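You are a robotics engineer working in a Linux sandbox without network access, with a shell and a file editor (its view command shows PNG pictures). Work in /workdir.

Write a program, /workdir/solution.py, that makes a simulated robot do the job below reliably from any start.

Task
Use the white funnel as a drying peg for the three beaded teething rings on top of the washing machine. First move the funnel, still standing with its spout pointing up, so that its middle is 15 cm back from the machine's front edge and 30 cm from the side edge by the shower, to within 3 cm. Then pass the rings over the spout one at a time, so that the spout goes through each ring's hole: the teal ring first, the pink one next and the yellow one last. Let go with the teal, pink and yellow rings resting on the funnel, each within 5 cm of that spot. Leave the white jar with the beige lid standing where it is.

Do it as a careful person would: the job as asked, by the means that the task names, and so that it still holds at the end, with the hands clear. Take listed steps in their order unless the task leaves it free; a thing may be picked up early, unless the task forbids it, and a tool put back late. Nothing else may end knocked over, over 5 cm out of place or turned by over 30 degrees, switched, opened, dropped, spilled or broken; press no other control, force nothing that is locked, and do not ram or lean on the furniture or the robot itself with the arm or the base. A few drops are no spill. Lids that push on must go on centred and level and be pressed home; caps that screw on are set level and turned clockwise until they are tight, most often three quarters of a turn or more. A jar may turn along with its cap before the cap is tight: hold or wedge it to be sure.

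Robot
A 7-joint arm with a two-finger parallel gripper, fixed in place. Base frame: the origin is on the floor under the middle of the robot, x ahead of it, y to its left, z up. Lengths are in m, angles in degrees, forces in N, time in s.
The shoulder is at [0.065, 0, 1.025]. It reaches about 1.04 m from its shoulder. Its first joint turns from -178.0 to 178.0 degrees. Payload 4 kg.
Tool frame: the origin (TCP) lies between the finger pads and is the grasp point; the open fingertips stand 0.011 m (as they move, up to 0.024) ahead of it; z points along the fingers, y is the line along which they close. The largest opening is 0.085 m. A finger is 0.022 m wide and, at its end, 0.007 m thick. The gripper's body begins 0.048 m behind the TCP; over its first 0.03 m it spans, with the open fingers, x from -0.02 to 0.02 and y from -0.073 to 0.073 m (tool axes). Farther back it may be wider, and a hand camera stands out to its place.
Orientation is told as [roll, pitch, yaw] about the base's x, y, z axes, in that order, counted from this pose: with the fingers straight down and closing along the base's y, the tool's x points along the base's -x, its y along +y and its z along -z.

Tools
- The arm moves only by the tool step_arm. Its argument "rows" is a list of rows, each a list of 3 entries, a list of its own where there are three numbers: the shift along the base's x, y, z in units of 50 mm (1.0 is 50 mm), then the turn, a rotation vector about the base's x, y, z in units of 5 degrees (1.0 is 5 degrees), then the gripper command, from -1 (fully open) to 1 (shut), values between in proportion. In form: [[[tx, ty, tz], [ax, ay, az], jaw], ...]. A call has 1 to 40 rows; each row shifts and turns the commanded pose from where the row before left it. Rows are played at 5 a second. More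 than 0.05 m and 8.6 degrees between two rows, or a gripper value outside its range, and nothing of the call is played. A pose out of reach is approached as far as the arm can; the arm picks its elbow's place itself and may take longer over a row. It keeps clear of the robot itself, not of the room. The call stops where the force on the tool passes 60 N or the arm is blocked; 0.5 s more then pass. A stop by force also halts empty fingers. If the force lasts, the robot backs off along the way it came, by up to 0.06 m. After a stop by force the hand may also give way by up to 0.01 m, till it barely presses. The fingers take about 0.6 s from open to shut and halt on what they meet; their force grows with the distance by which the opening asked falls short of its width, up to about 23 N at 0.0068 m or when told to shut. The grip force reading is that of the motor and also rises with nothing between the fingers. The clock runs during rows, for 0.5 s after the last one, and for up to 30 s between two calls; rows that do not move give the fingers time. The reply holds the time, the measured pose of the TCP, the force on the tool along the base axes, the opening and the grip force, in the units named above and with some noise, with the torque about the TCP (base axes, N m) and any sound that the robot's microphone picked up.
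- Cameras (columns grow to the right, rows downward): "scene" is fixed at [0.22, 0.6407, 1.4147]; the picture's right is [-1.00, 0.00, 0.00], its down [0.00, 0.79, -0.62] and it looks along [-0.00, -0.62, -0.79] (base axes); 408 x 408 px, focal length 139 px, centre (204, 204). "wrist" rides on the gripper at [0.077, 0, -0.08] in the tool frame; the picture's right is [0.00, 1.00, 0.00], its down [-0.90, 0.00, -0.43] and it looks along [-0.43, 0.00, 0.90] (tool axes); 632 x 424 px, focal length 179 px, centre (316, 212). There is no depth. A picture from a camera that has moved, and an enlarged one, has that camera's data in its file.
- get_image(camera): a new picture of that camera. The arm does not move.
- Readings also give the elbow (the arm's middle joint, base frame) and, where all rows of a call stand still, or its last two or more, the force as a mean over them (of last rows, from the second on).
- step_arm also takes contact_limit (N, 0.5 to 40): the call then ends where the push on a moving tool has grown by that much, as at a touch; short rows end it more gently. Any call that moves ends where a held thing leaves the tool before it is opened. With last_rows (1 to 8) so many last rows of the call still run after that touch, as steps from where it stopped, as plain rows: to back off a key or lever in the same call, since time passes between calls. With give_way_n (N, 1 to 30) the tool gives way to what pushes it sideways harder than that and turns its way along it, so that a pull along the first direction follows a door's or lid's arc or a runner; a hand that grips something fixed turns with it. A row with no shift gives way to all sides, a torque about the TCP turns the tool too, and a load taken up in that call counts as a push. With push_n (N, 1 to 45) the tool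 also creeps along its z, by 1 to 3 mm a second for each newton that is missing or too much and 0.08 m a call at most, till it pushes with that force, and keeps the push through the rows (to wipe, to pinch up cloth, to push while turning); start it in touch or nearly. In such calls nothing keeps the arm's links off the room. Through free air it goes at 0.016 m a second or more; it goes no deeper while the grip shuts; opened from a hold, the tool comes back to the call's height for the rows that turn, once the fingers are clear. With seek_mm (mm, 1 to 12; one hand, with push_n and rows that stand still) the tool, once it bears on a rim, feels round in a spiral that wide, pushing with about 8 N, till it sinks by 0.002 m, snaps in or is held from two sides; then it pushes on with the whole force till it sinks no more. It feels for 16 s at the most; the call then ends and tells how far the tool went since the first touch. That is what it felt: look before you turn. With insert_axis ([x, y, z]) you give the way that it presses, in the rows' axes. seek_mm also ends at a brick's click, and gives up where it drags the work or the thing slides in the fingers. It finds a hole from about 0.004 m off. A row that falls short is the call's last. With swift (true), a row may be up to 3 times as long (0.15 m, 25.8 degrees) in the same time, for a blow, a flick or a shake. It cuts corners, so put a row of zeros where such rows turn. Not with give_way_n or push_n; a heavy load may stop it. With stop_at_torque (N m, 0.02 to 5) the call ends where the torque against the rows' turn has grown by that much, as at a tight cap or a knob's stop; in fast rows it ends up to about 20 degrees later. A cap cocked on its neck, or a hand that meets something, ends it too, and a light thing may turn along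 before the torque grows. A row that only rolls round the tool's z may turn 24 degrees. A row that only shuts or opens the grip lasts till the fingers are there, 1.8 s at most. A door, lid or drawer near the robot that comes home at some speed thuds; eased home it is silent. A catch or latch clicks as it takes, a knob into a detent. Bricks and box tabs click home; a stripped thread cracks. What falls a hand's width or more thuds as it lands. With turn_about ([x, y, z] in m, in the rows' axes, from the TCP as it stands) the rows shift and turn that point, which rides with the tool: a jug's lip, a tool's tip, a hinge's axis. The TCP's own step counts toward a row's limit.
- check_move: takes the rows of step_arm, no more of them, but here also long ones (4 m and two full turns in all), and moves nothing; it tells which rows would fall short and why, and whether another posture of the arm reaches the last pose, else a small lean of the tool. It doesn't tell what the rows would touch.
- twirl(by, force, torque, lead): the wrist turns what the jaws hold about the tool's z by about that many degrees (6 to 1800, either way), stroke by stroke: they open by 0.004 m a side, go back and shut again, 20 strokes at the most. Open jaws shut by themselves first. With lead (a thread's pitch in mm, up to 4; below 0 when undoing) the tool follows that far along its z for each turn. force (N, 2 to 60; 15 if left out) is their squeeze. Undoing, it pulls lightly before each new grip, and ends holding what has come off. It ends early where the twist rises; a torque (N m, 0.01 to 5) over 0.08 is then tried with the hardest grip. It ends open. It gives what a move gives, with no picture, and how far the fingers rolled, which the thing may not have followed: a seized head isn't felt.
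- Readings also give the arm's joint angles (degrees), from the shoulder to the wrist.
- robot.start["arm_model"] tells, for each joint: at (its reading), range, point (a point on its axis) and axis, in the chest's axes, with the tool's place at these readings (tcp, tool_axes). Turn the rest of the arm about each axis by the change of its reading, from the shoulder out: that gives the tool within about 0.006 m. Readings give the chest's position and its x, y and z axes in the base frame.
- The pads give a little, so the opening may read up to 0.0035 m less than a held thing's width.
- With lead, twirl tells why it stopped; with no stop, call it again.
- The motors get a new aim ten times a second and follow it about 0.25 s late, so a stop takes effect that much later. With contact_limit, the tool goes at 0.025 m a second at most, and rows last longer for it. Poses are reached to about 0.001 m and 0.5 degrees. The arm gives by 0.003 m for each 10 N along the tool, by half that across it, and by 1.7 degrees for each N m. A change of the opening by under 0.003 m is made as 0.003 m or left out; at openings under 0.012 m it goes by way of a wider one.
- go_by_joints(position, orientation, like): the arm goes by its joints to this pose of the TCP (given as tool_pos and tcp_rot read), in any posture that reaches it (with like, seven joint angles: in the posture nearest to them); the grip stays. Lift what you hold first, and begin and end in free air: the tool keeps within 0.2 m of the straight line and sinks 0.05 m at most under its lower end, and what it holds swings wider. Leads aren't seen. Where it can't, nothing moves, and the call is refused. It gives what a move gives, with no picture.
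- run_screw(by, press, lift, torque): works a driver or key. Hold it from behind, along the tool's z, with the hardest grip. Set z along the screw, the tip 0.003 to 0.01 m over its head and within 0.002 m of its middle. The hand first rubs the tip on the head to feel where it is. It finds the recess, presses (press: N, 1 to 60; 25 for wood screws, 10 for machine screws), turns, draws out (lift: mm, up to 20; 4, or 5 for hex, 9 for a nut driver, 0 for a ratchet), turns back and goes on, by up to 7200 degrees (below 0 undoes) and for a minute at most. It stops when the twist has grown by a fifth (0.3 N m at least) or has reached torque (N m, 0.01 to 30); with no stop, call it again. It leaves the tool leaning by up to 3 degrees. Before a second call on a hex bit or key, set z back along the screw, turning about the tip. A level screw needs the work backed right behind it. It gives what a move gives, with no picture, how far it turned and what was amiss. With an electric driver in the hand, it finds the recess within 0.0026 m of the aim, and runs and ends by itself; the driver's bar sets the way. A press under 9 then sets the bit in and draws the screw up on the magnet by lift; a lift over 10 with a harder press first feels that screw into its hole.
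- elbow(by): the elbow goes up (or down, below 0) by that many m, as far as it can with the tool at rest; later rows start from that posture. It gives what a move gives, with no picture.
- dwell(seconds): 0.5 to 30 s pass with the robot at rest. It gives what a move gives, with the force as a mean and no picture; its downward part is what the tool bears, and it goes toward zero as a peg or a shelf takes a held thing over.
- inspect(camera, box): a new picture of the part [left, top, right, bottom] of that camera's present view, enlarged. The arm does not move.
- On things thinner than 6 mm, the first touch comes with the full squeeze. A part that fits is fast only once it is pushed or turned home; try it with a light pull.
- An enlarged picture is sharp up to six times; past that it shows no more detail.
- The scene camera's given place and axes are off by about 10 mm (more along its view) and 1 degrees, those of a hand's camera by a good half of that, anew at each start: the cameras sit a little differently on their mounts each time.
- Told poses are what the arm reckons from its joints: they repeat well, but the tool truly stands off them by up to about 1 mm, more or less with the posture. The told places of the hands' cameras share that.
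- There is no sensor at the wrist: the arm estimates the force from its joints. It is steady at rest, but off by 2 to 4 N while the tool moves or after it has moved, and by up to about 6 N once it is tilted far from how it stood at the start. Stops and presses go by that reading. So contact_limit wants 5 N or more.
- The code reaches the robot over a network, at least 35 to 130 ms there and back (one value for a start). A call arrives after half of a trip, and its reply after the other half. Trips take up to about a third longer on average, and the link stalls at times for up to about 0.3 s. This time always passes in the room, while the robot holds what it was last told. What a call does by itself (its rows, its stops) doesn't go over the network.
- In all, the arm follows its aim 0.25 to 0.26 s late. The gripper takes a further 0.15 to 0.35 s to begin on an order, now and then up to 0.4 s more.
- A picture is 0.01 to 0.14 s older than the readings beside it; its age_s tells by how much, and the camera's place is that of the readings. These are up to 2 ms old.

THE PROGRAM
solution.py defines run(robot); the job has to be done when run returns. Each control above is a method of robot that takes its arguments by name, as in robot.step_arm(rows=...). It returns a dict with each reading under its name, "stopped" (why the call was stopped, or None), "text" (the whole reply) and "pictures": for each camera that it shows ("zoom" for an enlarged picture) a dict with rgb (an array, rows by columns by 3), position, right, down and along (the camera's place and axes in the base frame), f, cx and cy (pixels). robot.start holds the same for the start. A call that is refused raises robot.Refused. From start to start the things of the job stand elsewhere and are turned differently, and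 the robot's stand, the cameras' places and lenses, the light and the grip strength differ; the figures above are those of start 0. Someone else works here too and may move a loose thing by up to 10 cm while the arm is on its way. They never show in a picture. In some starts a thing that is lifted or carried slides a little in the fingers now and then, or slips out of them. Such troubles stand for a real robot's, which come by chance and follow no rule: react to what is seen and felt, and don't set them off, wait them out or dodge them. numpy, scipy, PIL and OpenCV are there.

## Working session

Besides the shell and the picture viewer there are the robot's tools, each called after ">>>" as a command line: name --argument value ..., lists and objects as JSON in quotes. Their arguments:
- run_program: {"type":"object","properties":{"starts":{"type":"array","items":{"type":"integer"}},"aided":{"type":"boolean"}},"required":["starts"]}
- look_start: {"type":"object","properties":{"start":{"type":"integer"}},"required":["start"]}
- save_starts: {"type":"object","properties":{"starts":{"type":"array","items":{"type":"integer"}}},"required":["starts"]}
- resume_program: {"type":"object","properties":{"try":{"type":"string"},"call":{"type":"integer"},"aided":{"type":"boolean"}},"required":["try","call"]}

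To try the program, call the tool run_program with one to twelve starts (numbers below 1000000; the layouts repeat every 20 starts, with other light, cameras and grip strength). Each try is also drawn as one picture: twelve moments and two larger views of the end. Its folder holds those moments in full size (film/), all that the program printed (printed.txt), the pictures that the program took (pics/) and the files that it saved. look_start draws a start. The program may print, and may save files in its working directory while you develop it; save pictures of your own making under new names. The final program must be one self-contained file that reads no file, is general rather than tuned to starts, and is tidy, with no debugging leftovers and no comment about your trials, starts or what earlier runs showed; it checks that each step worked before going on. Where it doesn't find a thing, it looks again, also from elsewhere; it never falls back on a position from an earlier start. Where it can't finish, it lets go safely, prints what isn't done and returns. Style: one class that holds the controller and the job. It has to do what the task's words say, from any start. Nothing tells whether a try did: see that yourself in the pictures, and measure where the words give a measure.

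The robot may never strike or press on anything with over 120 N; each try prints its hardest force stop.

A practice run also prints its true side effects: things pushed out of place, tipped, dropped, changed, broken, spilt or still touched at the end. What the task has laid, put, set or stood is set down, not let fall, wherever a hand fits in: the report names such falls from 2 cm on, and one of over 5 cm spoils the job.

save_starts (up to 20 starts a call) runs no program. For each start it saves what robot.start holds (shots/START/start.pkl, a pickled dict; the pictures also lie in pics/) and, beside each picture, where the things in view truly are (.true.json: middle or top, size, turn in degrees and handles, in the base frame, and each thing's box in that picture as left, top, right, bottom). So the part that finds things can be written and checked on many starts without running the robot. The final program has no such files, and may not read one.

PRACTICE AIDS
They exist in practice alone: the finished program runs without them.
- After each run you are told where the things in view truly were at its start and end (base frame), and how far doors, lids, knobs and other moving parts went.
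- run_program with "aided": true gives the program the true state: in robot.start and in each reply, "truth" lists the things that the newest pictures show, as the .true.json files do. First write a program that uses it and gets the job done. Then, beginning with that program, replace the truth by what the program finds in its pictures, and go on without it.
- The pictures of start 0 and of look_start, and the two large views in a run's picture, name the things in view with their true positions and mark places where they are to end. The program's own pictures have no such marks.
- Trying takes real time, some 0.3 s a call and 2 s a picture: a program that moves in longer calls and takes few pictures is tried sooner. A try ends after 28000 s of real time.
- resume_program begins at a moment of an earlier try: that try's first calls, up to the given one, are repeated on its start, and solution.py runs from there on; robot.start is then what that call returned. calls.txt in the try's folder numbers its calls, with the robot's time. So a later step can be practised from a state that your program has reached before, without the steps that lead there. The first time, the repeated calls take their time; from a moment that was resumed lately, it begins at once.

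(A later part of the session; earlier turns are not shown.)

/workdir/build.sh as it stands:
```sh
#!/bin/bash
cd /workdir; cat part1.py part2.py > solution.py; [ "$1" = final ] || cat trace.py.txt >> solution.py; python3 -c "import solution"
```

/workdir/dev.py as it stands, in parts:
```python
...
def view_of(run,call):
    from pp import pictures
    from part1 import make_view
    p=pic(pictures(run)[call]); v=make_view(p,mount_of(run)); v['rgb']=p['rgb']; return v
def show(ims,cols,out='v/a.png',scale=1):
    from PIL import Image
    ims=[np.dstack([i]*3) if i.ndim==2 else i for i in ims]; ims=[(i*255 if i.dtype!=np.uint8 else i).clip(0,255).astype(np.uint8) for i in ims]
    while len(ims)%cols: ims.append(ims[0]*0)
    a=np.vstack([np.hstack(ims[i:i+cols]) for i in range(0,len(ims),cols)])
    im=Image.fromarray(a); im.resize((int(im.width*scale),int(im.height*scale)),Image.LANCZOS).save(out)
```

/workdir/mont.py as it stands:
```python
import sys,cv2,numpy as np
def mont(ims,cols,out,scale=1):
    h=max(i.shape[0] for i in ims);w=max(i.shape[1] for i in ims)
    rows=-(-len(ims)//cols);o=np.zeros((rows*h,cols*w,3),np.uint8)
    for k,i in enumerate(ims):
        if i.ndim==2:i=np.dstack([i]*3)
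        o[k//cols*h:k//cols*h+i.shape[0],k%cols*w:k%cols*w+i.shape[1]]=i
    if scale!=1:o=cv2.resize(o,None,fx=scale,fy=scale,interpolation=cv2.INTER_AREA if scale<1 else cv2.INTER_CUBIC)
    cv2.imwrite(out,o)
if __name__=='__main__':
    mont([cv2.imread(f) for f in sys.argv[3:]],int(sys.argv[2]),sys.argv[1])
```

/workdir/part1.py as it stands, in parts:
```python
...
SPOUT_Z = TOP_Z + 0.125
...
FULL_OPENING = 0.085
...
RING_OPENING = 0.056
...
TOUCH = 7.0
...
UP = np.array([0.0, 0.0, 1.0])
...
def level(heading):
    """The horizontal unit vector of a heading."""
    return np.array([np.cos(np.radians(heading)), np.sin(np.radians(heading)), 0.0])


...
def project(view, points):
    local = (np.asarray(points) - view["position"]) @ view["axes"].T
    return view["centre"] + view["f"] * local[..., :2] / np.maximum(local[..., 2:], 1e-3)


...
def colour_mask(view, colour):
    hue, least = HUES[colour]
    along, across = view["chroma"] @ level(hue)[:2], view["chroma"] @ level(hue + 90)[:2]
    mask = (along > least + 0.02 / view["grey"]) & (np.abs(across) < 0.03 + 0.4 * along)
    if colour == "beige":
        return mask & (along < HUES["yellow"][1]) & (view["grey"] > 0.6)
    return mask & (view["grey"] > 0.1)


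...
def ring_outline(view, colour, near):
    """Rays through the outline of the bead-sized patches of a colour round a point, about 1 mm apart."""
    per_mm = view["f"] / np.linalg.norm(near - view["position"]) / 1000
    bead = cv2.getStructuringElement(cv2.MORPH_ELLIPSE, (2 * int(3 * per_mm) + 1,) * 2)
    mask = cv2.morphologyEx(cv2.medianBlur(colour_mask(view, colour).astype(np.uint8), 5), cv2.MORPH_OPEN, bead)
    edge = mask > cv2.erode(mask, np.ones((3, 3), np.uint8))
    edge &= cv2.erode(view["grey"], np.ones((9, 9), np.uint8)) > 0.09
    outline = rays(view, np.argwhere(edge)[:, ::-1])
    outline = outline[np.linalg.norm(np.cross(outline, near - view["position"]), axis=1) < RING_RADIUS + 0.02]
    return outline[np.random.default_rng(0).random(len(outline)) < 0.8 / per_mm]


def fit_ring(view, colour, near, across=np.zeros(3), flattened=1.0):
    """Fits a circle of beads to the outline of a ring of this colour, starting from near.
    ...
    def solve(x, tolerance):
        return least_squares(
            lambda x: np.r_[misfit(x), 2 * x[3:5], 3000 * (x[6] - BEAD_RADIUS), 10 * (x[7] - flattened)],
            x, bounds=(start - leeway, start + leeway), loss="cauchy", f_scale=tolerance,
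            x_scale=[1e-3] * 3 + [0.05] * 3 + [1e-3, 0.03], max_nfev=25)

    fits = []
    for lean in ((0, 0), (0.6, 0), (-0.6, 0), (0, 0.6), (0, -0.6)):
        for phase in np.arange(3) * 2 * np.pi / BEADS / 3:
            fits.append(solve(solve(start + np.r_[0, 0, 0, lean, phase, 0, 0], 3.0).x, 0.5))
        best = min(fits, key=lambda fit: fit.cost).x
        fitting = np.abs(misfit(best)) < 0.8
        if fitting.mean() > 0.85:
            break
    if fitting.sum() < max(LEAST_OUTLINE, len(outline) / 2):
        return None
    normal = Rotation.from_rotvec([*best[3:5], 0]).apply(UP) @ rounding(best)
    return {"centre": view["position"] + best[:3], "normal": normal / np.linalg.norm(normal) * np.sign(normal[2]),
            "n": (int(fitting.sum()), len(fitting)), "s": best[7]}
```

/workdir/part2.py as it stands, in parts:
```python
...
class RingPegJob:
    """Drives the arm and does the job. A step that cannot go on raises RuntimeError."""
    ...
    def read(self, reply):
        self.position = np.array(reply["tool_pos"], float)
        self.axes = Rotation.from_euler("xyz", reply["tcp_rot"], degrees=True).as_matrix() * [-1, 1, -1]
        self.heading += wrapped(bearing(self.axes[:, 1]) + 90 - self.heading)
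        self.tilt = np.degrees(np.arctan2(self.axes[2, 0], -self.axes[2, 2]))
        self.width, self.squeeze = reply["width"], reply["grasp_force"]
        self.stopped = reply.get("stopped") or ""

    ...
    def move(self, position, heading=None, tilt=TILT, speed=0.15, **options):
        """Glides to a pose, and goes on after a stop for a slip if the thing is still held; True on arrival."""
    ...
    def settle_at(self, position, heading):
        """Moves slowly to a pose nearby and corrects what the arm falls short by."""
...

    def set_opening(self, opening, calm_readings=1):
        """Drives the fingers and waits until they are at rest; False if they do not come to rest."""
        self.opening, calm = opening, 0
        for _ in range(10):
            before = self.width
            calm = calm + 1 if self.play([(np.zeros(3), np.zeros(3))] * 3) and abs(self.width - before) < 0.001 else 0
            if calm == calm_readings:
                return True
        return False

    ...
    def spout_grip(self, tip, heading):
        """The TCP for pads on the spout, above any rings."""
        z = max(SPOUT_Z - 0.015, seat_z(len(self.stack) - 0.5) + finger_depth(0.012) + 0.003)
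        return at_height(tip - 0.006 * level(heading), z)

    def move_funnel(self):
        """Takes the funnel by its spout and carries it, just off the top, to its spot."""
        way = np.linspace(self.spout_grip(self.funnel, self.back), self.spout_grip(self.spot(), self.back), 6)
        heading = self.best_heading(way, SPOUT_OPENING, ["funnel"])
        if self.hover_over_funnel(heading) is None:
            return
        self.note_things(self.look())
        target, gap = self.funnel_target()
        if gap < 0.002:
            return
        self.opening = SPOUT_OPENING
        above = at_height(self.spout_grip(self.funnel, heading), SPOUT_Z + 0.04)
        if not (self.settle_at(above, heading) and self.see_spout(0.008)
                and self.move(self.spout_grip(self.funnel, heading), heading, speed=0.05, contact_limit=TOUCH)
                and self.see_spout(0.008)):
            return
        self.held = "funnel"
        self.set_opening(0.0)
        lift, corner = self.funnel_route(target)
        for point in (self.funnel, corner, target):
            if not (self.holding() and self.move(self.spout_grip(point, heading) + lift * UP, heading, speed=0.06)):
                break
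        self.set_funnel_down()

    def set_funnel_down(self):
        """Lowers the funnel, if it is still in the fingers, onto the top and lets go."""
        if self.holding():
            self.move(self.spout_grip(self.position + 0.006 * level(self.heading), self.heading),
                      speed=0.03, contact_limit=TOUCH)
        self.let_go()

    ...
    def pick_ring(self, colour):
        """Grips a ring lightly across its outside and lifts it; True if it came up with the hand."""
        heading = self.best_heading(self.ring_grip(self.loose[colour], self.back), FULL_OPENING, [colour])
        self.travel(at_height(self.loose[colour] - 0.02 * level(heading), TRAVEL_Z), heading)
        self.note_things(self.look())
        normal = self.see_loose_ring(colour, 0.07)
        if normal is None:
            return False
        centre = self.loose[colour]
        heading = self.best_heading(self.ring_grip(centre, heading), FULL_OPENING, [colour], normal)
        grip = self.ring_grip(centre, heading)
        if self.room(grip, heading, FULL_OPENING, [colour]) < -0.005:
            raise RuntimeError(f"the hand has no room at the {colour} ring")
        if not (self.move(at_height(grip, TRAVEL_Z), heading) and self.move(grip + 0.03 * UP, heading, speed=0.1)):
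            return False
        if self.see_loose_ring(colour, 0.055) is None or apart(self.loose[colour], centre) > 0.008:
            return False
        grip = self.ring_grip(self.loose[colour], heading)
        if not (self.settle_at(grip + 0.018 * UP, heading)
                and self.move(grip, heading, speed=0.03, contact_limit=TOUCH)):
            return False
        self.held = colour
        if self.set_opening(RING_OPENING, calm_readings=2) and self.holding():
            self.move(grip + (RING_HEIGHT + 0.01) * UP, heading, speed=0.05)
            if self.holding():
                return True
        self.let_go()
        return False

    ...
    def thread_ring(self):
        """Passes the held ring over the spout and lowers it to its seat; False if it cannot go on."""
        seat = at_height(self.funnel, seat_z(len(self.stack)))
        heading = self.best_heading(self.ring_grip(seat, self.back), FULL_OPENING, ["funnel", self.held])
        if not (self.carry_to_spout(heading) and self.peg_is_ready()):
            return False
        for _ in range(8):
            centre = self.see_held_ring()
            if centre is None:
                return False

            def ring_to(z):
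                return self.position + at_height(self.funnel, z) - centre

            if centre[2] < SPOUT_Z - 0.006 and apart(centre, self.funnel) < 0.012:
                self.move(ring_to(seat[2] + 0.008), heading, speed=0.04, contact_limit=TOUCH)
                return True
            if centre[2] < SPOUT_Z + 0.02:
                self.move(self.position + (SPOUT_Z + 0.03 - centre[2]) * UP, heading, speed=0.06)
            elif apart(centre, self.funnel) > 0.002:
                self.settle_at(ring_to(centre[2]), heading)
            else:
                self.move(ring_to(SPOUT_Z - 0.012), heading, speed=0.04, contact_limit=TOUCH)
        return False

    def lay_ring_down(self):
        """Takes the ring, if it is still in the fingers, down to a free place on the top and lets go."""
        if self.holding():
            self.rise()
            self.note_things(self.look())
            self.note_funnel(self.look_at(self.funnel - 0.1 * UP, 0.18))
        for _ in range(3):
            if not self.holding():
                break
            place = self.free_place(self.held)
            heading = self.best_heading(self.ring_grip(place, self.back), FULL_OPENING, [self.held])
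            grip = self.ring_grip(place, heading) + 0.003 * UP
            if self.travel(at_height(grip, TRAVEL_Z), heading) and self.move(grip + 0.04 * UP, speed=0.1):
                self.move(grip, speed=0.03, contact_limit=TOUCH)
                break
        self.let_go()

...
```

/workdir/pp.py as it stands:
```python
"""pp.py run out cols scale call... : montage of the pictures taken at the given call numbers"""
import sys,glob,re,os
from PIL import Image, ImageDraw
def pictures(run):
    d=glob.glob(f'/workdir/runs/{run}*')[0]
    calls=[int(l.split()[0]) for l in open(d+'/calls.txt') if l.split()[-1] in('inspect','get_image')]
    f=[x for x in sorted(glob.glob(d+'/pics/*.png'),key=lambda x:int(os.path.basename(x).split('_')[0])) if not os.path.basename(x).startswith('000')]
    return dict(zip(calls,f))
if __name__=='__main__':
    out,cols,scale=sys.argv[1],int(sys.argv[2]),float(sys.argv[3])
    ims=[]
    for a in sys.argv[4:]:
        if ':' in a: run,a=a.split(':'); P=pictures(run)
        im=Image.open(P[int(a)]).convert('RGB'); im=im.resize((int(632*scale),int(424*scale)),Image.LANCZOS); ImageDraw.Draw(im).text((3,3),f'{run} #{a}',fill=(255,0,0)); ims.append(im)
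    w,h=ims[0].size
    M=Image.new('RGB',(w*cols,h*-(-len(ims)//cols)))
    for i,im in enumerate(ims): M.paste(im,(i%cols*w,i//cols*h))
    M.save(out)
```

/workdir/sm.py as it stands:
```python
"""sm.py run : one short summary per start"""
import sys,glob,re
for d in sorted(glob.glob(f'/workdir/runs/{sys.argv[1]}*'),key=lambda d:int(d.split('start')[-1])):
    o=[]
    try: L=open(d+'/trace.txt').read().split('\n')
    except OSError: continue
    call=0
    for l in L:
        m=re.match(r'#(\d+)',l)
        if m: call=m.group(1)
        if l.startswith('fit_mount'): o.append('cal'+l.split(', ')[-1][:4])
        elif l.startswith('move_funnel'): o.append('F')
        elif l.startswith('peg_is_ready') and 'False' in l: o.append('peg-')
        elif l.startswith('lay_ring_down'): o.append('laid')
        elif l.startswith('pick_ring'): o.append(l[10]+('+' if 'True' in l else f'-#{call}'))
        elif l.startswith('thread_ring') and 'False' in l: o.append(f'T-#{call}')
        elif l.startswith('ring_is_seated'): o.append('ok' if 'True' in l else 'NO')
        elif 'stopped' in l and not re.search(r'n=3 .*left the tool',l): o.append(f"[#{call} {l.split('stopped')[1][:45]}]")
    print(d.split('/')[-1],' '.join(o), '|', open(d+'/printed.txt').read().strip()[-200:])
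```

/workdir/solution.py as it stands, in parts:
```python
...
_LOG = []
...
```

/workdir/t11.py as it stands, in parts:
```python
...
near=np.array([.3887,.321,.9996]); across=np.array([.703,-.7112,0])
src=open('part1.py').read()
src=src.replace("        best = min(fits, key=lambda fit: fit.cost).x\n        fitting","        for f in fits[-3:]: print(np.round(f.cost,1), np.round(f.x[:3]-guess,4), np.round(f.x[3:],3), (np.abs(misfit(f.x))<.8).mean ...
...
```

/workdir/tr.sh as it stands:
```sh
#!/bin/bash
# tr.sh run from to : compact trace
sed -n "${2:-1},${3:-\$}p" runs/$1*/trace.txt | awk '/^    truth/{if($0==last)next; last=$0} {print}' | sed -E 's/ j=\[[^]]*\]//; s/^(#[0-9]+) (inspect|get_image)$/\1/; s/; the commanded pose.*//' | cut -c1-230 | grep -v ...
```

```bash
cd /workdir; python3 sm.py 011; grep -h "^spot_ring" runs/011*/trace.txt | sed 's/.*], //' | tr -d ')' | sort -n | tr '\n' ' '; echo; python3 - <<'EOF'
import glob,re,numpy as np
# held-ring offsets & leans over the run
for d in sorted(glob.glob('/workdir/runs/011*')):
    o=[]
    for l in open(d+'/trace.txt'):
        m=re.match(r'fit_ring\((\w+), (\[.*?\]), (\[.*?\]), ([\d.]+)\) -> (.*)',l)
        if m:
            if m.group(5).startswith('None'): o.append('None'); continue
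            c=np.array(eval(re.search(r'centre=(\[.*?\])',l).group(1))); n=eval(re.search(r'normal=(\[.*?\])',l).group(1)); k=eval(re.search(r'n=(\(.*?\))',l).group(1))
            e=(c-eval(m.group(2)))*1000
            o.append(f"{m.group(1)[0]}{np.hypot(*e[:2]):.0f}/{e[2]:.0f}/{np.degrees(np.arccos(min(1,n[2]))):.0f}°/{k[0]}")
    print(d[-7:],' '.join(o))
EOF
```

```text
011_start8 cal1) F t+ ok p-#63 p+ ok y+ ok | Done: the funnel is 1 mm from its spot and bears the rings in the order teal, pink, yellow.
011_start11 cal0.99 F t+ ok p+ ok y+ ok | Done: the funnel is 1 mm from its spot and bears the rings in the order teal, pink, yellow.
011_start14 cal0.97 F F t+ ok p+ ok y+ ok | Done: the funnel is 1 mm from its spot and bears the rings in the order teal, pink, yellow.
011_start16 cal1) F t+ ok p+ ok y+ ok | Done: the funnel is 1 mm from its spot and bears the rings in the order teal, pink, yellow.
011_start25 cal0.96 F t+ ok p+ ok y+ ok | Done: the funnel is 1 mm from its spot and bears the rings in the order teal, pink, yellow.
011_start29 cal0.98 F t+ ok p+ ok y+ ok | Done: the funnel is 1 mm from its spot and bears the rings in the order teal, pink, yellow.
011_start30 cal0.88 F F t+ ok p+ T-#85 laid p+ ok y+ ok | Done: the funnel is 1 mm from its spot and bears the rings in the order teal, pink, yellow.
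011_start32 cal1) F t+ ok p+ ok y+ ok | Done: the funnel is 1 mm from its spot and bears the rings in the order teal, pink, yellow.
011_start33 cal0.91 F t+ [#39  in row 7: the held thing left the tool; the ] T-#40 NO t+ ok p+ ok y+ ok | Done: the funnel is 0 mm from its spot and bears the rings in the order teal, pink, yellow.
011_start35 cal0.99 F F t+ ok p+ [#80  in row 9: the held thing left the tool; the ] ok y+ ok | Done: the funnel is 1 mm from its spot and bears the rings in the order teal, pink, yellow.
011_start37 cal0.99 F t+ ok p+ ok y+ ok | Done: the funnel is 1 mm from its spot and bears the rings in the order teal, pink, yellow.
011_start38 cal0.97 [#22  in row 3: the force on the tool changed by a] F t+ ok p+ ok y+ ok | Done: the funnel is 2 mm from its spot and bears the rings in the order teal, pink, yellow.
0.6381 0.6463 0.6473 0.6483 0.6522 0.6544 0.6603 0.6677 0.6718 0.6757 0.6758 0.6759 0.6784 0.6786 0.6815 0.6842 0.6844 0.689 0.6896 0.6932 0.6948 0.6985 0.7073 0.714 0.7243 
start11 t1/0/1°/206 t1/0/1°/198 t1/0/0°/188 p2/-2/1°/257 p2/-2/0°/271 p2/-1/1°/246 y1/0/4°/240 y0/0/4°/247 y1/0/4°/175
start14 t1/2/5°/152 t1/2/7°/152 t1/2/5°/158 p1/-0/3°/245 p1/-0/3°/257 p1/0/3°/208 y1/1/3°/229 y1/1/1°/254 y1/1/1°/181
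start16 t2/0/5°/184 t2/2/4°/215 t2/3/4°/190 p1/-0/2°/247 p1/-0/1°/280 p1/1/1°/232 y1/1/2°/253 y1/1/2°/270 y1/1/2°/186
start25 t0/-1/5°/122 t0/-0/4°/135 t1/1/3°/147 p1/0/2°/238 p1/0/1°/249 p2/2/1°/206 y1/-4/1°/239 y0/-3/2°/244 y0/-3/2°/174
start29 t1/1/5°/193 t1/1/5°/199 t1/1/4°/192 p1/-1/3°/245 p1/-1/0°/273 p0/0/1°/236 y1/1/3°/253 y0/-0/3°/268 y0/1/4°/191
start30 t1/1/2°/160 t2/1/1°/172 t2/3/2°/168 p1/-0/7°/223 p2/18/35°/187 p1/1/4°/235 p1/1/3°/267 p1/2/4°/225 y1/2/2°/252 y0/1/0°/259 y1/1/1°/186
start32 t2/-3/1°/158 t2/-3/2°/210 t2/-3/2°/180 p1/-2/2°/234 p2/-0/1°/283 p1/0/1°/218 y1/0/1°/224 y1/0/1°/267 y1/0/0°/170
start33 t1/1/6°/176 t0/1/5°/218 t1/3/4°/167 p1/-0/2°/237 p1/1/0°/292 p2/3/2°/210 y1/2/1°/231 y1/1/0°/276 y1/2/1°/185
start35 t1/0/2°/175 t1/0/2°/199 t1/0/1°/190 p1/-1/1°/240 p1/-1/0°/288 p1/-1/1°/218 y2/4/2°/240 y2/2/1°/270 y1/2/2°/178
start37 t1/1/8°/156 t1/1/7°/160 t1/2/7°/148 p1/-1/2°/229 p1/-1/2°/264 p1/1/3°/188 y1/-1/2°/227 y1/-1/0°/260 y1/0/0°/174
start38 t1/0/2°/173 t1/1/1°/227 t1/2/1°/207 p1/-0/8°/230 p1/0/7°/280 p2/3/7°/232 y1/4/3°/223 y1/2/1°/280 y1/1/1°/180
_start8 t1/-1/3°/153 t1/-1/2°/176 t2/0/0°/164 p1/-1/4°/248 p1/-2/3°/278 p1/-0/2°/221 y1/0/3°/217 y0/1/2°/262 y0/1/2°/181
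```

```bash
cd /workdir && t(){ n=$(grep -n "^#$2 " runs/$1/trace.txt | cut -d: -f1); m=$(grep -n "^#$3 " runs/$1/trace.txt | cut -d: -f1); echo "== $1"; ./tr.sh $1 $n $m | cut -c1-200; }; t 011_start33 36 50; t 011_start30 80 93; t 011_start35 78 86; t 011_start38 20 25;  grep "^#22 " runs/011_start38/trace.txt | cut -c150-
```

```text
== 011_start33
#36 t=52.4 n=3 [0.3117, 0.4429, 0.8727] [-0.1, 20.2, -118.9] F[2.2, -0.5, 1.5] w=0.0581 g=4.6  
#37 t=53.5 n=3 [0.3117, 0.443, 0.8727] [-0.1, 20.2, -118.9] F[2.0, -0.3, 1.7] w=0.0581 g=5.6  
#38 t=54.9 n=4 [0.3109, 0.4438, 0.8971] [0.2, 19.8, -119.3] F[0.3, 1.0, -0.5] w=0.0575 g=3.6  
pick_ring(teal) -> True
best_heading() -> 34.66
#39 t=56.6 n=9 [0.4041, 0.3932, 0.897] [0.0, 20.2, -119.2] F[-0.9, 0.0, 0.0] w=0.0564 g=0.0 stopped in row 7: the held thing left the tool
#40 t=57.8 n=3 [0.4041, 0.3931, 0.8971] [0.1, 20.2, -119.3] F[0.1, 0.5, -0.2] w=0.0564 g=0.1  
thread_ring() -> False
#41 t=59.4 n=3 [0.4041, 0.3931, 0.8971] [0.1, 20.2, -119.3] F[0.2, 0.4, -0.2] w=0.0853 g=0.1  
#42 t=60.6 n=3 [0.4041, 0.3931, 0.8971] [0.1, 20.2, -119.3] F[0.1, 0.5, -0.2] w=0.0853 g=0.0  
#43 t=62.4 n=6 [0.4042, 0.3935, 1.0376] [0.1, 20.2, -119.3] F[1.5, 0.4, -1.4] w=0.0853 g=0.1  
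#44 t=64.3 n=7 [0.5105, 0.284, 1.0461] [-0.3, 20.0, -119.4] F[0.2, 0.3, 0.6] w=0.0853 g=0.0  
    truth funn[0.532, 0.323, 0.912]/0 teet[0.354, 0.426, 0.858]/0 teet[0.51, 0.539, 0.858]/0 teet[0.411, 0.294, 0.858]/0
spot_spout([0.5325, 0.3239, 0.975], 0.04) -> [0.5315, 0.3237, 0.975]
fit_ring(teal, [0.5315, 0.3237, 0.918]) -> None
ring_is_seated(teal) -> False
#46 t=66.4 n=7 [0.4264, 0.2167, 1.1806] [0.1, 20.1, -134.6] F[-0.3, 0.0, -0.8] w=0.0853 g=0.1  
spot_funnel() -> ([0.5325, 0.3239, 0.975], 1.19)
note_things() -> {'jar', 'pink', 'yellow', 'teal'}
survey() -> None
best_heading() -> 55.85
#48 t=69.3 n=10 [0.3427, 0.4083, 1.0361] [0.0, 19.7, -124.1] F[-0.6, 1.2, 0.5] w=0.0853 g=0.0  
note_things() -> {'teal', 'pink', 'yellow'}
== 011_start30
#80 t=112.8 n=15 [0.4633, 0.3313, 1.017] [0.0, 20.0, -140.3] F[-1.5, -1.0, -0.1] w=0.0584 g=4.5  
    truth funn[0.497, 0.361, 0.912]/0 teet[0.495, 0.36, 0.919]/5 teet[0.465, 0.334, 1.002]/0 teet[0.382, 0.433, 0.858]/0
spot_spout([0.4973, 0.3606, 0.975], 0.012) -> [0.4972, 0.3604, 0.975]
spot_ring(teal) -> ([0.4982, 0.3604, 0.918], 0.6522)
peg_is_ready() -> True
fit_ring(pink, [0.4656, 0.3332, 1.0043], [0.6388, -0.7694, -0.0], 0.8848) -> {centre=[0.4661, 0.3336, 1.0038] normal=[0.0812, -0.0863, 0.993] n=(223, 261) s=0.8738}
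#83 t=114.7 n=5 [0.4946, 0.3581, 1.0179] [0.0, 20.0, -140.3] F[-1.2, -0.9, -1.8] w=0.0584 g=4.8  
#84 t=115.7 n=2 [0.4948, 0.3582, 1.0166] [0.0, 20.0, -140.3] F[-1.4, -1.1, -1.9] w=0.0584 g=4.3  
    truth funn[0.497, 0.361, 0.912]/0 teet[0.495, 0.36, 0.919]/5 teet[0.497, 0.361, 1.002]/0 teet[0.382, 0.433, 0.858]/0
fit_ring(pink, [0.4971, 0.3601, 1.0039], [0.6388, -0.7694, -0.0], 0.8848) -> {centre=[0.499, 0.3613, 1.0222] normal=[0.3205, -0.4833, 0.8147] n=(187, 329) s=0.9648}
thread_ring() -> False
#86 t=117.3 n=2 [0.4945, 0.358, 1.0372] [0.0, 20.0, -140.3] F[-3.4, -0.6, -1.5] w=0.0584 g=4.9  
    truth funn[0.497, 0.361, 0.912]/0 teet[0.495, 0.36, 0.919]/5 teet[0.496, 0.36, 1.022]/0 teet[0.382, 0.433, 0.858]/0
note_things() -> {'yellow', 'jar'}
spot_funnel() -> ([0.498, 0.3613, 0.975], 0.447)
free_place(pink) -> [0.5043, 0.2249, 0.8585]
best_heading() -> 27
#89 t=119.5 n=6 [0.5016, 0.2236, 1.0371] [0.2, 20.2, -152.4] F[-2.0, 0.9, -2.1] w=0.0584 g=4.1  
#90 t=121.7 n=8 [0.5014, 0.2234, 0.9137] [-0.3, 20.0, -152.7] F[-0.5, 1.0, -0.5] w=0.0584 g=5.0  
#91 t=124.4 n=8c [0.5016, 0.2237, 0.8747] [-0.3, 20.0, -152.7] F[-1.8, -1.3, -0.9] w=0.0584 g=4.6  
#92 t=126.0 n=3 [0.5016, 0.2238, 0.8747] [0.2, 19.8, -152.5] F[-2.2, -1.2, -0.6] w=0.0853 g=0.1  
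#93 t=127.2 n=3 [0.5016, 0.2238, 0.8747] [0.2, 19.8, -152.5] F[-2.2, -1.2, -0.4] w=0.0853 g=0.1  
== 011_start35
#78 t=104.3 n=10 [0.328, 0.4229, 0.8971] [0.3, 20.0, -109.2] F[0.6, -1.1, -1.5] w=0.058 g=3.4  
#79 t=106.5 n=8 [0.3272, 0.4227, 1.0173] [0.2, 19.6, -108.8] F[1.8, -0.2, -1.6] w=0.058 g=3.1  
#80 t=108.7 n=10 [0.3594, 0.2917, 1.0175] [-0.3, 20.5, -135.2] F[-0.5, -0.1, -1.1] w=0.0572 g=2.1 stopped in row 9: the held thing left the tool
#81 t=109.8 n=3 [0.3595, 0.2917, 1.0173] [-0.2, 20.3, -135.1] F[-0.1, -0.2, -1.0] w=0.0572 g=2.5  
#82 t=110.8 n=2 [0.3593, 0.2887, 1.0183] [-0.2, 20.4, -135.6] F[-0.1, 0.4, -1.7] w=0.0572 g=2.3  
    truth funn[0.391, 0.322, 0.912]/0 teet[0.391, 0.321, 0.918]/2 teet[0.362, 0.291, 1.002]/1 teet[0.297, 0.269, 0.858]/0
spot_spout([0.3914, 0.3209, 0.975], 0.012) -> [0.391, 0.3213, 0.975]
spot_ring(teal) -> ([0.392, 0.3213, 0.918], 0.6932)
peg_is_ready() -> True
fit_ring(pink, [0.3614, 0.2908, 1.0056], [0.7005, -0.7136, -0.0033], 0.8667) -> {centre=[0.3621, 0.2914, 1.0049] normal=[-0.0037, -0.0139, 0.9999] n=(240, 251) s=0.8847}
#85 t=112.8 n=5 [0.3883, 0.3195, 1.0176] [-0.1, 19.9, -135.6] F[-1.1, -0.5, -1.9] w=0.0572 g=2.7  
#86 t=113.8 n=2 [0.3881, 0.318, 1.0185] [0.4, 19.9, -135.4] F[0.5, 0.3, 0.3] w=0.0572 g=2.5  
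== 011_start38
#20 t=26.3 n=5 [0.4632, 0.3501, 0.9688] [0.0, 20.0, -138.6] F[-0.9, 1.6, -0.3] w=0.0168 g=20.7  
#21 t=27.9 n=5 [0.4555, 0.3923, 0.9684] [0.0, 20.0, -138.6] F[-0.5, 0.6, 3.3] w=0.0168 g=20.9  
#22 t=29.0 n=3c [0.4554, 0.3928, 0.9682] [-0.1, 20.2, -138.6] F[-0.7, 1.9, 1.8] w=0.0168 g=20.9 stopped in row 3: the force on the tool changed by as much as was asked
#23 t=30.6 n=3 [0.4555, 0.3927, 0.9682] [-0.1, 20.2, -138.6] F[-0.3, 1.6, 0.7] w=0.0451 g=0.0  
#24 t=31.7 n=3 [0.4555, 0.3927, 0.9682] [-0.1, 20.2, -138.6] F[-0.2, 1.6, 0.6] w=0.0451 g=0.1  
move_funnel() -> None
#25 t=33.1 n=4 [0.4558, 0.3929, 1.0371] [-0.1, 20.2, -138.6] F[0.8, 1.4, -2.0] w=0.0451 g=0.1  
 force on the tool changed by as much as was asked; the commanded pose now lies on the row's line, as far along as the tool got 
```

```bash
cd /workdir && export OMP_NUM_THREADS=1 OPENBLAS_NUM_THREADS=1 && cat > t15.py <<'EOF'
from dev import *
from part1 import *
import re,sys
ims=[]
for run,k in (('011_start25',0),('011_start14',0),('011_start37',0),('011_start30',4)):
    call=0;fits=[]
    for l in open(f'runs/{run}/trace.txt'):
        m=re.match(r'#(\d+)',l)
        if m: call=int(m.group(1))
        m=re.match(r'fit_ring\((\w+), (\[.*?\]), (\[.*?\]), ([\d.]+)\) -> (.*)',l)
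        if m: fits.append((call,m.group(1),np.array(eval(m.group(2)))))
    call,col,near=fits[k]
    v=view_of(run,call); o=ring_outline(v,col,near); im=v['rgb'].copy()
    for p in project(v,v['position']+o*.1): cv2.circle(im,(int(p[0]),int(p[1])),1,(255,0,0),-1)
    ims.append(im)
show(ims,2,scale=.8)
EOF
python3 t15.py
```

```text
(no output)
```

View /workdir/v/a.png

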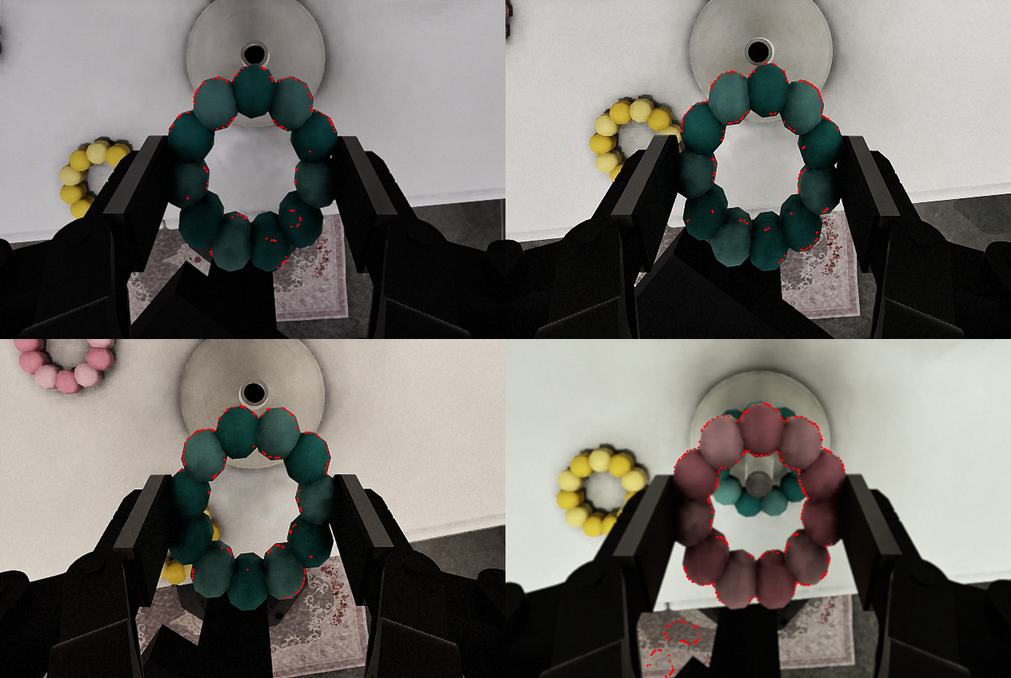

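```bash
cd /workdir && export OMP_NUM_THREADS=1 OPENBLAS_NUM_THREADS=1 && cat > fitset.py <<'EOF'
"""all fit_ring calls of aided runs, with the truth"""
from dev import *
import re,glob,pickle,os
from pp import pictures
def cases(*runs):
    for r in runs:
      for d in sorted(glob.glob(f'/workdir/runs/{r}*')):
        run=d.split('/')[-1]; call=0; T=[]
        for l in open(d+'/trace.txt'):
            m=re.match(r'#(\d+)',l)
            if m: call=int(m.group(1)); T=[]
            if l.startswith('    truth'): T=[(np.array(eval(a)),b) for a,b in re.findall(r'teet(\[.*?\])/(\w+)',l)]
            if l.startswith('fit_ring'):
                a=l[9:l.index(') ->')]; col=a.split(',')[0]; args=[np.array(x) for x in eval('('+a[len(col)+1:]+',)')]
                t=min(T,key=lambda t:np.linalg.norm(t[0]-args[0])) if T else None
                yield run,call,col,args,t,'None' not in l
EOF
cat > t16.py <<'EOF'
from fitset import *
import sys,time,importlib
from multiprocessing import Pool
M=importlib.import_module(sys.argv[1])
def f(c):
    run,call,col,args,t,ok=c
    v=view_of(run,call); t0=time.time(); r=M.fit_ring(v,col,*args); return c,r,time.time()-t0
R=Pool(os.cpu_count()).map(f,list(cases(*sys.argv[2:])))
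import collections
G=collections.defaultdict(list)
for (run,call,col,args,t,ok),r,dt in R:
    if r is None:
        if ok or (t and np.linalg.norm(t[0]-args[0])<.02): print('NONE',run,call,col,t)
        continue
    if t is None: continue
    e=(r['centre']-t[0])*1000; lean=np.degrees(np.arccos(r['normal'][2]))
    G[col,'held' if len(args)>1 else 'free'].append([np.hypot(*e[:2]),e[2],lean,r['n'][0],r['n'][0]/r['n'][1],dt])
    if np.hypot(*e[:2])>2.5 or abs(e[2]-2.5)>5 or lean>10: print('BAD',run,call,col,np.round(e,1),round(lean),r['n'],t[1])
for k,a in sorted(G.items()):
    a=np.array(a); print(k,len(a),'xy max %.1f z %.1f..%.1f lean max %.0f n min %d share min %.2f t mean %.2f max %.1f'%(a[:,0].max(),a[:,1].min(),a[:,1].max(),a[:,2].max(),a[:,3].min(),a[:,4].min(),a[:,5].mean(),a[:,5].max()))
EOF
nproc; python3 t16.py part1 010 011
python3 - <<'EOF'
s=open('part1.py').read()
s=s.replace('return mask & (view["grey"] > 0.1)','return mask & (view["grey"] > 0.04)')
s=s.replace('''    edge &= cv2.erode(view["grey"], np.ones((9, 9), np.uint8)) > 0.09''','''    edge &= cv2.erode(np.where(mask, np.float32(1), view["grey"]), np.ones((9, 9), np.uint8)) > 0.09''')
s=s.replace('''            fits.append(solve(solve(start + np.r_[0, 0, 0, lean, phase, 0, 0], 3.0).x, 0.5))
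''','''            for tolerance in (1.0, 3.0):
                fits.append(solve(solve(start + np.r_[0, 0, 0, lean, phase, 0, 0], tolerance).x, 0.5))
''')
open('p1b.py','w').write(s)
EOF
python3 t16.py p1b 010 011
```

```text
1
BAD 011_start30 85 pink [ 2.   0.3 20.2] 35 (187, 329) 0
('pink', 'free') 57 xy max 1.9 z 2.4..5.4 lean max 6 n min 249 share min 0.98 t mean 0.04 max 0.1
('pink', 'held') 50 xy max 2.1 z -0.5..20.2 lean max 35 n min 187 share min 0.57 t mean 0.06 max 0.5
('teal', 'free') 59 xy max 1.8 z 2.4..5.4 lean max 5 n min 208 share min 1.00 t mean 0.04 max 0.1
('teal', 'held') 50 xy max 1.8 z 0.8..5.3 lean max 8 n min 122 share min 0.81 t mean 0.06 max 0.4
('yellow', 'free') 54 xy max 1.5 z 1.3..4.1 lean max 5 n min 250 share min 0.99 t mean 0.04 max 0.1
('yellow', 'held') 48 xy max 2.0 z 1.1..5.5 lean max 4 n min 170 share min 0.94 t mean 0.05 max 0.1
('pink', 'free') 57 xy max 1.9 z 2.4..5.2 lean max 6 n min 251 share min 0.97 t mean 0.08 max 0.1
('pink', 'held') 50 xy max 2.0 z -0.3..4.2 lean max 8 n min 215 share min 0.78 t mean 0.11 max 0.9
('teal', 'free') 59 xy max 1.8 z 2.0..5.1 lean max 6 n min 211 share min 1.00 t mean 0.08 max 0.1
('teal', 'held') 50 xy max 1.4 z 0.3..4.3 lean max 7 n min 182 share min 0.92 t mean 0.09 max 0.1
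('yellow', 'free') 54 xy max 1.5 z 1.2..4.4 lean max 5 n min 250 share min 0.98 t mean 0.08 max 0.1
('yellow', 'held') 48 xy max 2.1 z 0.9..5.7 lean max 4 n min 177 share min 0.97 t mean 0.09 max 0.2
```

```bash
cd /workdir && export OMP_NUM_THREADS=1 OPENBLAS_NUM_THREADS=1 && cp p1b.py part1.py && python3 - <<'EOF'
s=open('part2.py').read()
def rep(a,b,n=1):
    global s
    assert s.count(a)==n,(s.count(a),a)
    s=s.replace(a,b)
rep('''    def set_opening(self''','''    def lower_to(self, position, speed=0.03):
        """Goes down gently; False at a touch, which counts once it has been felt twice."""
        return any(self.move(position, speed=speed, contact_limit=TOUCH) for _ in range(2))

    def set_opening(self''')
rep('self.move(self.spout_grip(self.funnel, heading), heading, speed=0.05, contact_limit=TOUCH)','self.lower_to(self.spout_grip(self.funnel, heading))')
rep('''            self.move(self.spout_grip(self.position + 0.006 * level(self.heading), self.heading),
                      speed=0.03, contact_limit=TOUCH)
''','''            self.lower_to(self.spout_grip(self.position + 0.006 * level(self.heading), self.heading))
''')
rep('''        if not (self.settle_at(grip + 0.018 * UP, heading)
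                and self.move(grip, heading, speed=0.03, contact_limit=TOUCH)):
''','''        if not (self.settle_at(grip + 0.018 * UP, heading) and self.lower_to(grip, heading)):
''')
rep('self.move(ring_to(seat[2] + 0.008), heading, speed=0.04, contact_limit=TOUCH)','self.lower_to(ring_to(seat[2] + 0.008), heading)')
rep('self.move(ring_to(SPOUT_Z - 0.012), heading, speed=0.04, contact_limit=TOUCH)','self.lower_to(ring_to(SPOUT_Z - 0.012), heading)')
rep('self.move(grip, speed=0.03, contact_limit=TOUCH)','self.lower_to(grip, heading)')
rep('''    def lower_to(self, position, speed=0.03):''','''    def lower_to(self, position, heading):''')
rep('self.move(position, speed=speed, contact_limit=TOUCH) for','self.move(position, heading, speed=0.035, contact_limit=TOUCH) for')
rep('self.lower_to(self.spout_grip(self.funnel, heading))','self.lower_to(self.spout_grip(self.funnel, heading), heading)')
rep('''            self.lower_to(self.spout_grip(self.position + 0.006 * level(self.heading), self.heading))
''','''            tip = self.position + 0.006 * level(self.heading)
            self.lower_to(self.spout_grip(tip, self.heading), self.heading)
''')
open('part2.py','w').write(s)
EOF
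cat > inject.py.txt <<'EOF'


_done = set()
_ready = RingPegJob.peg_is_ready
def _drop(self):
    self.set_opening(FULL_OPENING); self.set_opening(RING_OPENING)
def _inject(self):
    r = _ready(self)
    if r and self.held not in _done:
        _done.add(self.held)
        rng = np.random.default_rng(int(self.lens['rgb'].sum()) + len(_done))
        off = rng.uniform(0.015, 0.065)
        self.move(self.position + (0.043 - off) * level(self.heading), speed=0.05)
        _LOG.append(f'DROP {self.held} at {off:.3f}')
        _drop(self)
    return r
RingPegJob.peg_is_ready = _inject
EOF
./build.sh && cat inject.py.txt >> solution.py && python3 -c "import solution" && sed -i "s/elif l.startswith('move_funnel')/elif l.startswith('DROP'): o.append('<'+l[5]+l[-6:]+'>')\n        elif l.startswith('move_funnel')/" sm.py
```

```text
(no output)
```

>>> run_program --starts '[40,41,43,52,55,46]' --aided true

```text
start 40: the program ran to its end; ended at 284 s after 263 calls; force stops 0; side effects: none; picture: runs/012_start40/film.png
truly, at the start (base frame, m): funnel middle [0.614, 0.384, 0.912], turned -44.0 degrees; washer top top [0.5, 0.363, 0.85], turned -45.0 degrees; teething ring middle [0.317, 0.477, 0.858], turned 135.0 degrees; teething ring middle [0.416, 0.607, 0.858], turned -176.0 degrees; teething ring middle [0.382, 0.327, 0.858], turned -45.0 degrees; scent bead jar middle [0.69, 0.246, 0.917], turned -112.0 degrees
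truly, at the end (base frame, m): funnel middle [0.518, 0.38, 0.912], turned -42.0 degrees; teething ring middle [0.515, 0.377, 0.919], turned 84.0 degrees; teething ring middle [0.416, 0.607, 0.858], turned -176.0 degrees; teething ring middle [0.379, 0.327, 0.858], turned -46.0 degrees; scent bead jar middle [0.69, 0.246, 0.917], turned -112.0 degrees; jar lid middle [0.69, 0.246, 0.991], turned -112.0 degrees; toilet roll middle [0.702, 0.552, 1.027], turned 53.0 degrees; toilet roll middle [0.615, 0.629, 1.027], turned -41.0 degrees; toilet roll middle [0.697, 0.55, 0.929], turned 6.0 degrees; toilet roll middle [0.78, 0.466, 1.027], turned 147.0 degrees; toilet roll middle [0.713, 0.541, 1.172], turned -25.0 degrees; toilet roll middle [0.618, 0.635, 0.929], turned -88.0 degrees; toilet roll middle [0.778, 0.467, 0.929], turned 100.0 degrees; toilet roll middle [0.609, 0.636, 1.172], turned -72.0 degrees; washer program dial middle [0.377, 0.24, 0.783], turned to 0.0 degrees (shut 0.0, open 310.0); toilet roll middle [0.864, 0.383, 1.027], turned -119.0 degrees
truly, parts that move: washer program dial turns from 0 (shut) to 310 (open) degrees: 0 at the start, 0 to 0 on the way, 0 at the end; detergent drawer slides from 0 (shut) to 170 (open) mm: 0 at the start, 0 to 0 on the way, 0 at the end
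Stopped: too many tries came to nothing. Not in place: funnel, pink, yellow.

start 41: the program ran to its end; ended at 84 s after 70 calls; force stops 0; side effects: teether tipped; teether on the floor; teether was dropped, not set down; picture: runs/012_start41/film.png
truly, at the start (base frame, m): funnel middle [0.559, 0.198, 0.912], turned 141.0 degrees; washer top top [0.535, 0.327, 0.85], turned -45.0 degrees; teething ring middle [0.309, 0.388, 0.858], turned -50.0 degrees; teething ring middle [0.406, 0.559, 0.858], turned -53.0 degrees; teething ring middle [0.434, 0.385, 0.858], turned 55.0 degrees; scent bead jar middle [0.669, 0.11, 0.917], turned -36.0 degrees; detergent drawer middle [0.338, 0.429, 0.764], slid to 0.0 (shut 0.0, open 0.17); washer program dial middle [0.412, 0.205, 0.783], turned to 0.0 degrees (shut 0.0, open 310.0)
truly, at the end (base frame, m): funnel middle [0.535, 0.325, 0.912], turned 141.0 degrees; washer top top [0.535, 0.327, 0.85], turned -45.0 degrees; teething ring middle [0.231, 0.078, 0.051], turned -49.0 degrees; teething ring middle [0.406, 0.559, 0.858], turned -53.0 degrees; teething ring middle [0.434, 0.385, 0.858], turned 55.0 degrees; scent bead jar middle [0.669, 0.11, 0.917], turned -36.0 degrees; toilet roll middle [0.644, 0.6, 1.172], turned -72.0 degrees; toilet roll middle [0.651, 0.594, 1.027], turned -41.0 degrees; toilet roll middle [0.748, 0.506, 1.172], turned -25.0 degrees; toilet roll middle [0.561, 0.687, 0.929], turned -135.0 degrees; detergent drawer middle [0.338, 0.429, 0.764], slid to 0.0 (shut 0.0, open 0.17); toilet roll middle [0.737, 0.517, 1.027], turned 53.0 degrees; toilet roll middle [0.654, 0.6, 0.929], turned -88.0 degrees
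truly, parts that move: detergent drawer slides from 0 (shut) to 170 (open) mm: 0 at the start, 0 to 0 on the way, 0 at the end; washer program dial turns from 0 (shut) to 310 (open) degrees: 0 at the start, 0 to 0 on the way, 0 at the end; washer door turns from 0 (shut) to 125 (open) degrees: 0 at the start, 0 to 0 on the way, 0 at the end
Stopped: not seen on the top: teal. Not in place: teal, pink, yellow.

start 43: the program ran to its end; ended at 121 s after 95 calls; force stops 0; side effects: teether tipped; teether on the floor; picture: runs/012_start43/film.png
truly, at the start (base frame, m): funnel middle [0.508, 0.291, 0.912], turned -126.0 degrees; washer top top [0.5, 0.363, 0.85], turned -45.0 degrees; teething ring middle [0.292, 0.496, 0.858], turned -176.0 degrees; teething ring middle [0.472, 0.559, 0.858], turned -29.0 degrees; teething ring middle [0.39, 0.433, 0.858], turned -25.0 degrees; scent bead jar middle [0.684, 0.325, 0.917], turned 9.0 degrees; detergent drawer middle [0.302, 0.464, 0.764], slid to 0.0 (shut 0.0, open 0.17); washer program dial middle [0.377, 0.24, 0.783], turned to 0.0 degrees (shut 0.0, open 310.0)
truly, at the end (base frame, m): funnel middle [0.517, 0.407, 0.912], turned -108.0 degrees; washer top top [0.5, 0.363, 0.85], turned -45.0 degrees; teething ring middle [0.472, 0.559, 0.858], turned -29.0 degrees; teething ring middle [0.39, 0.433, 0.858], turned -25.0 degrees; scent bead jar middle [0.684, 0.325, 0.917], turned 9.0 degrees; toilet roll middle [0.615, 0.629, 1.027], turned -41.0 degrees; toilet roll middle [0.526, 0.723, 0.929], turned -135.0 degrees; toilet roll middle [0.702, 0.552, 1.027], turned 53.0 degrees; toilet roll middle [0.618, 0.635, 0.929], turned -88.0 degrees; jar lid middle [0.684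, 0.325, 0.991], turned 9.0 degrees
truly, parts that move: detergent drawer slides from 0 (shut) to 170 (open) mm: 0 at the start, 0 to 0 on the way, 0 at the end; washer program dial turns from 0 (shut) to 310 (open) degrees: 0 at the start, 0 to 0 on the way, 0 at the end
Stopped: not seen on the top: teal. Not in place: funnel, teal, pink, yellow.

start 52: the program ran to its end; ended at 86 s after 70 calls; force stops 0; side effects: teether tipped; teether on the floor; teether was dropped, not set down; picture: runs/012_start52/film.png
truly, at the start (base frame, m): funnel middle [0.646, 0.122, 0.912], turned 134.0 degrees; washer top top [0.5, 0.292, 0.85], turned -45.0 degrees; teething ring middle [0.274, 0.423, 0.858], turned 165.0 degrees; teething ring middle [0.441, 0.396, 0.858], turned 124.0 degrees; teething ring middle [0.361, 0.279, 0.858], turned 141.0 degrees; scent bead jar middle [0.606, 0.352, 0.917], turned 48.0 degrees; jar lid middle [0.606, 0.352, 0.991], turned 48.0 degrees; washer program dial middle [0.377, 0.169, 0.783], turned to 0.0 degrees (shut 0.0, open 310.0); detergent drawer middle [0.302, 0.393, 0.764], slid to 0.0 (shut 0.0, open 0.17)
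truly, at the end (base frame, m): funnel middle [0.497, 0.288, 0.912], turned 133.0 degrees; washer top top [0.5, 0.292, 0.85], turned -45.0 degrees; teething ring middle [0.441, 0.396, 0.858], turned 124.0 degrees; teething ring middle [0.359, 0.279, 0.858], turned 140.0 degrees; scent bead jar middle [0.606, 0.352, 0.917], turned 48.0 degrees; toilet roll middle [0.609, 0.565, 1.172], turned -72.0 degrees; jar lid middle [0.606, 0.352, 0.991], turned 48.0 degrees; toilet roll middle [0.615, 0.559, 1.027], turned -41.0 degrees; toilet roll middle [0.712, 0.471, 1.172], turned -25.0 degrees; toilet roll middle [0.526, 0.652, 0.929], turned -135.0 degrees; toilet roll middle [0.702, 0.482, 1.027], turned 53.0 degrees; toilet roll middle [0.618, 0.565, 0.929], turned -88.0 degrees
truly, parts that move: washer program dial turns from 0 (shut) to 310 (open) degrees: 0 at the start, 0 to 0 on the way, 0 at the end; detergent drawer slides from 0 (shut) to 170 (open) mm: 0 at the start, 0 to 0 on the way, 0 at the end; washer door turns from 0 (shut) to 125 (open) degrees: 0 at the start, 0 to 0 on the way, 0 at the end
Stopped: not seen on the top: teal. Not in place: teal, pink, yellow.

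start 55: the program ran to its end; ended at 242 s after 201 calls; force stops 0; side effects: teether tipped; teether tipped; teether was dropped, not set down; teether was dropped, not set down; picture: runs/012_start55/film.png
truly, at the start (base frame, m): funnel middle [0.505, 0.204, 0.912], turned 44.0 degrees; washer top top [0.394, 0.327, 0.85], turned -45.0 degrees; teething ring middle [0.181, 0.433, 0.858], turned -106.0 degrees; teething ring middle [0.254, 0.545, 0.858], turned -175.0 degrees; teething ring middle [0.297, 0.269, 0.858], turned 147.0 degrees; scent bead jar middle [0.508, 0.382, 0.917], turned 41.0 degrees; jar lid middle [0.508, 0.382, 0.991], turned 41.0 degrees; washer program dial middle [0.271, 0.205, 0.783], turned to 0.0 degrees (shut 0.0, open 310.0); toilet roll middle [0.674, 0.431, 1.027], turned 147.0 degrees; toilet roll middle [0.758, 0.348, 1.027], turned -119.0 degrees; toilet roll middle [0.606, 0.506, 1.172], turned -25.0 degrees; toilet roll middle [0.596, 0.517, 1.027], turned 53.0 degrees; toilet roll middle [0.672, 0.432, 0.929], turned 100.0 degrees; toilet roll middle [0.591, 0.515, 0.929], turned 6.0 degrees
truly, at the end (base frame, m): funnel middle [0.399, 0.329, 0.912], turned 46.0 degrees; washer top top [0.394, 0.327, 0.85], turned -45.0 degrees; teething ring middle [0.397, 0.326, 0.918], turned 150.0 degrees; teething ring middle [0.398, 0.328, 0.936], turned -41.0 degrees; teething ring middle [0.399, 0.329, 0.953], turned -59.0 degrees; scent bead jar middle [0.508, 0.382, 0.917], turned 41.0 degrees; jar lid middle [0.508, 0.382, 0.991], turned 41.0 degrees; washer program dial middle [0.271, 0.205, 0.783], turned to 0.0 degrees (shut 0.0, open 310.0); toilet roll middle [0.606, 0.506, 1.172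], turned -25.0 degrees; toilet roll middle [0.503, 0.6, 1.172], turned -72.0 degrees
truly, parts that move: washer program dial turns from 0 (shut) to 310 (open) degrees: 0 at the start, 0 to 0 on the way, 0 at the end; washer door turns from 0 (shut) to 125 (open) degrees: 0 at the start, 0 to 0 on the way, 0 at the end
Done: the funnel is 11 mm from its spot and bears the rings in the order teal, pink, yellow.

start 46: the program ran to its end; ended at 255 s after 200 calls; force stops 0; side effects: teether tipped; teether on the floor; teether was dropped, not set down; teether was dropped, not set down; teething ring was let fall 9 cm into its place; picture: runs/012_start46/film.png
truly, at the start (base frame, m): funnel middle [0.416, 0.179, 0.912], turned 141.0 degrees; washer top top [0.394, 0.327, 0.85], turned -45.0 degrees; teething ring middle [0.206, 0.467, 0.858], turned -47.0 degrees; teething ring middle [0.35, 0.559, 0.858], turned -2.0 degrees; teething ring middle [0.264, 0.372, 0.858], turned -93.0 degrees; scent bead jar middle [0.6, 0.264, 0.917], turned 102.0 degrees; jar lid middle [0.6, 0.264, 0.991], turned 102.0 degrees; toilet roll middle [0.674, 0.431, 1.027], turned 147.0 degrees; toilet roll middle [0.606, 0.506, 1.172], turned -25.0 degrees; toilet roll middle [0.758, 0.348, 1.027], turned -119.0 degrees; toilet roll middle [0.596, 0.517, 1.027], turned 53.0 degrees; toilet roll middle [0.672, 0.432, 0.929], turned 100.0 degrees; washer program dial middle [0.271, 0.205, 0.783], turned to 0.0 degrees (shut 0.0, open 310.0); toilet roll middle [0.76, 0.353, 0.929], turned -166.0 degrees; toilet roll middle [0.591, 0.515, 0.929], turned 6.0 degrees; toilet roll middle [0.503, 0.6, 1.172], turned -72.0 degrees
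truly, at the end (base frame, m): funnel middle [0.394, 0.325, 0.912], turned 145.0 degrees; washer top top [0.394, 0.327, 0.85], turned -45.0 degrees; teething ring middle [0.393, 0.322, 0.918], turned -80.0 degrees; teething ring middle [0.264, 0.372, 0.858], turned -93.0 degrees; scent bead jar middle [0.6, 0.264, 0.917], turned 102.0 degrees; toilet roll middle [0.503, 0.6, 1.172], turned -72.0 degrees; toilet roll middle [0.509, 0.594, 1.027], turned -41.0 degrees; toilet roll middle [0.606, 0.506, 1.172], turned -25.0 degrees; toilet roll middle [0.42, 0.687, 0.929], turned -135.0 degrees; toilet roll middle [0.596, 0.517, 1.027], turned 53.0 degrees; toilet roll middle [0.512, 0.6, 0.929], turned -88.0 degrees
truly, parts that move: washer program dial turns from 0 (shut) to 310 (open) degrees: 0 at the start, 0 to 0 on the way, 0 at the end; detergent drawer slides from 0 (shut) to 170 (open) mm: 0 at the start, 0 to 0 on the way, 0 at the end; washer door turns from 0 (shut) to 125 (open) degrees: 0 at the start, 0 to 0 on the way, 0 at the end
Stopped: not seen on the top: pink. Not in place: pink, yellow.
```

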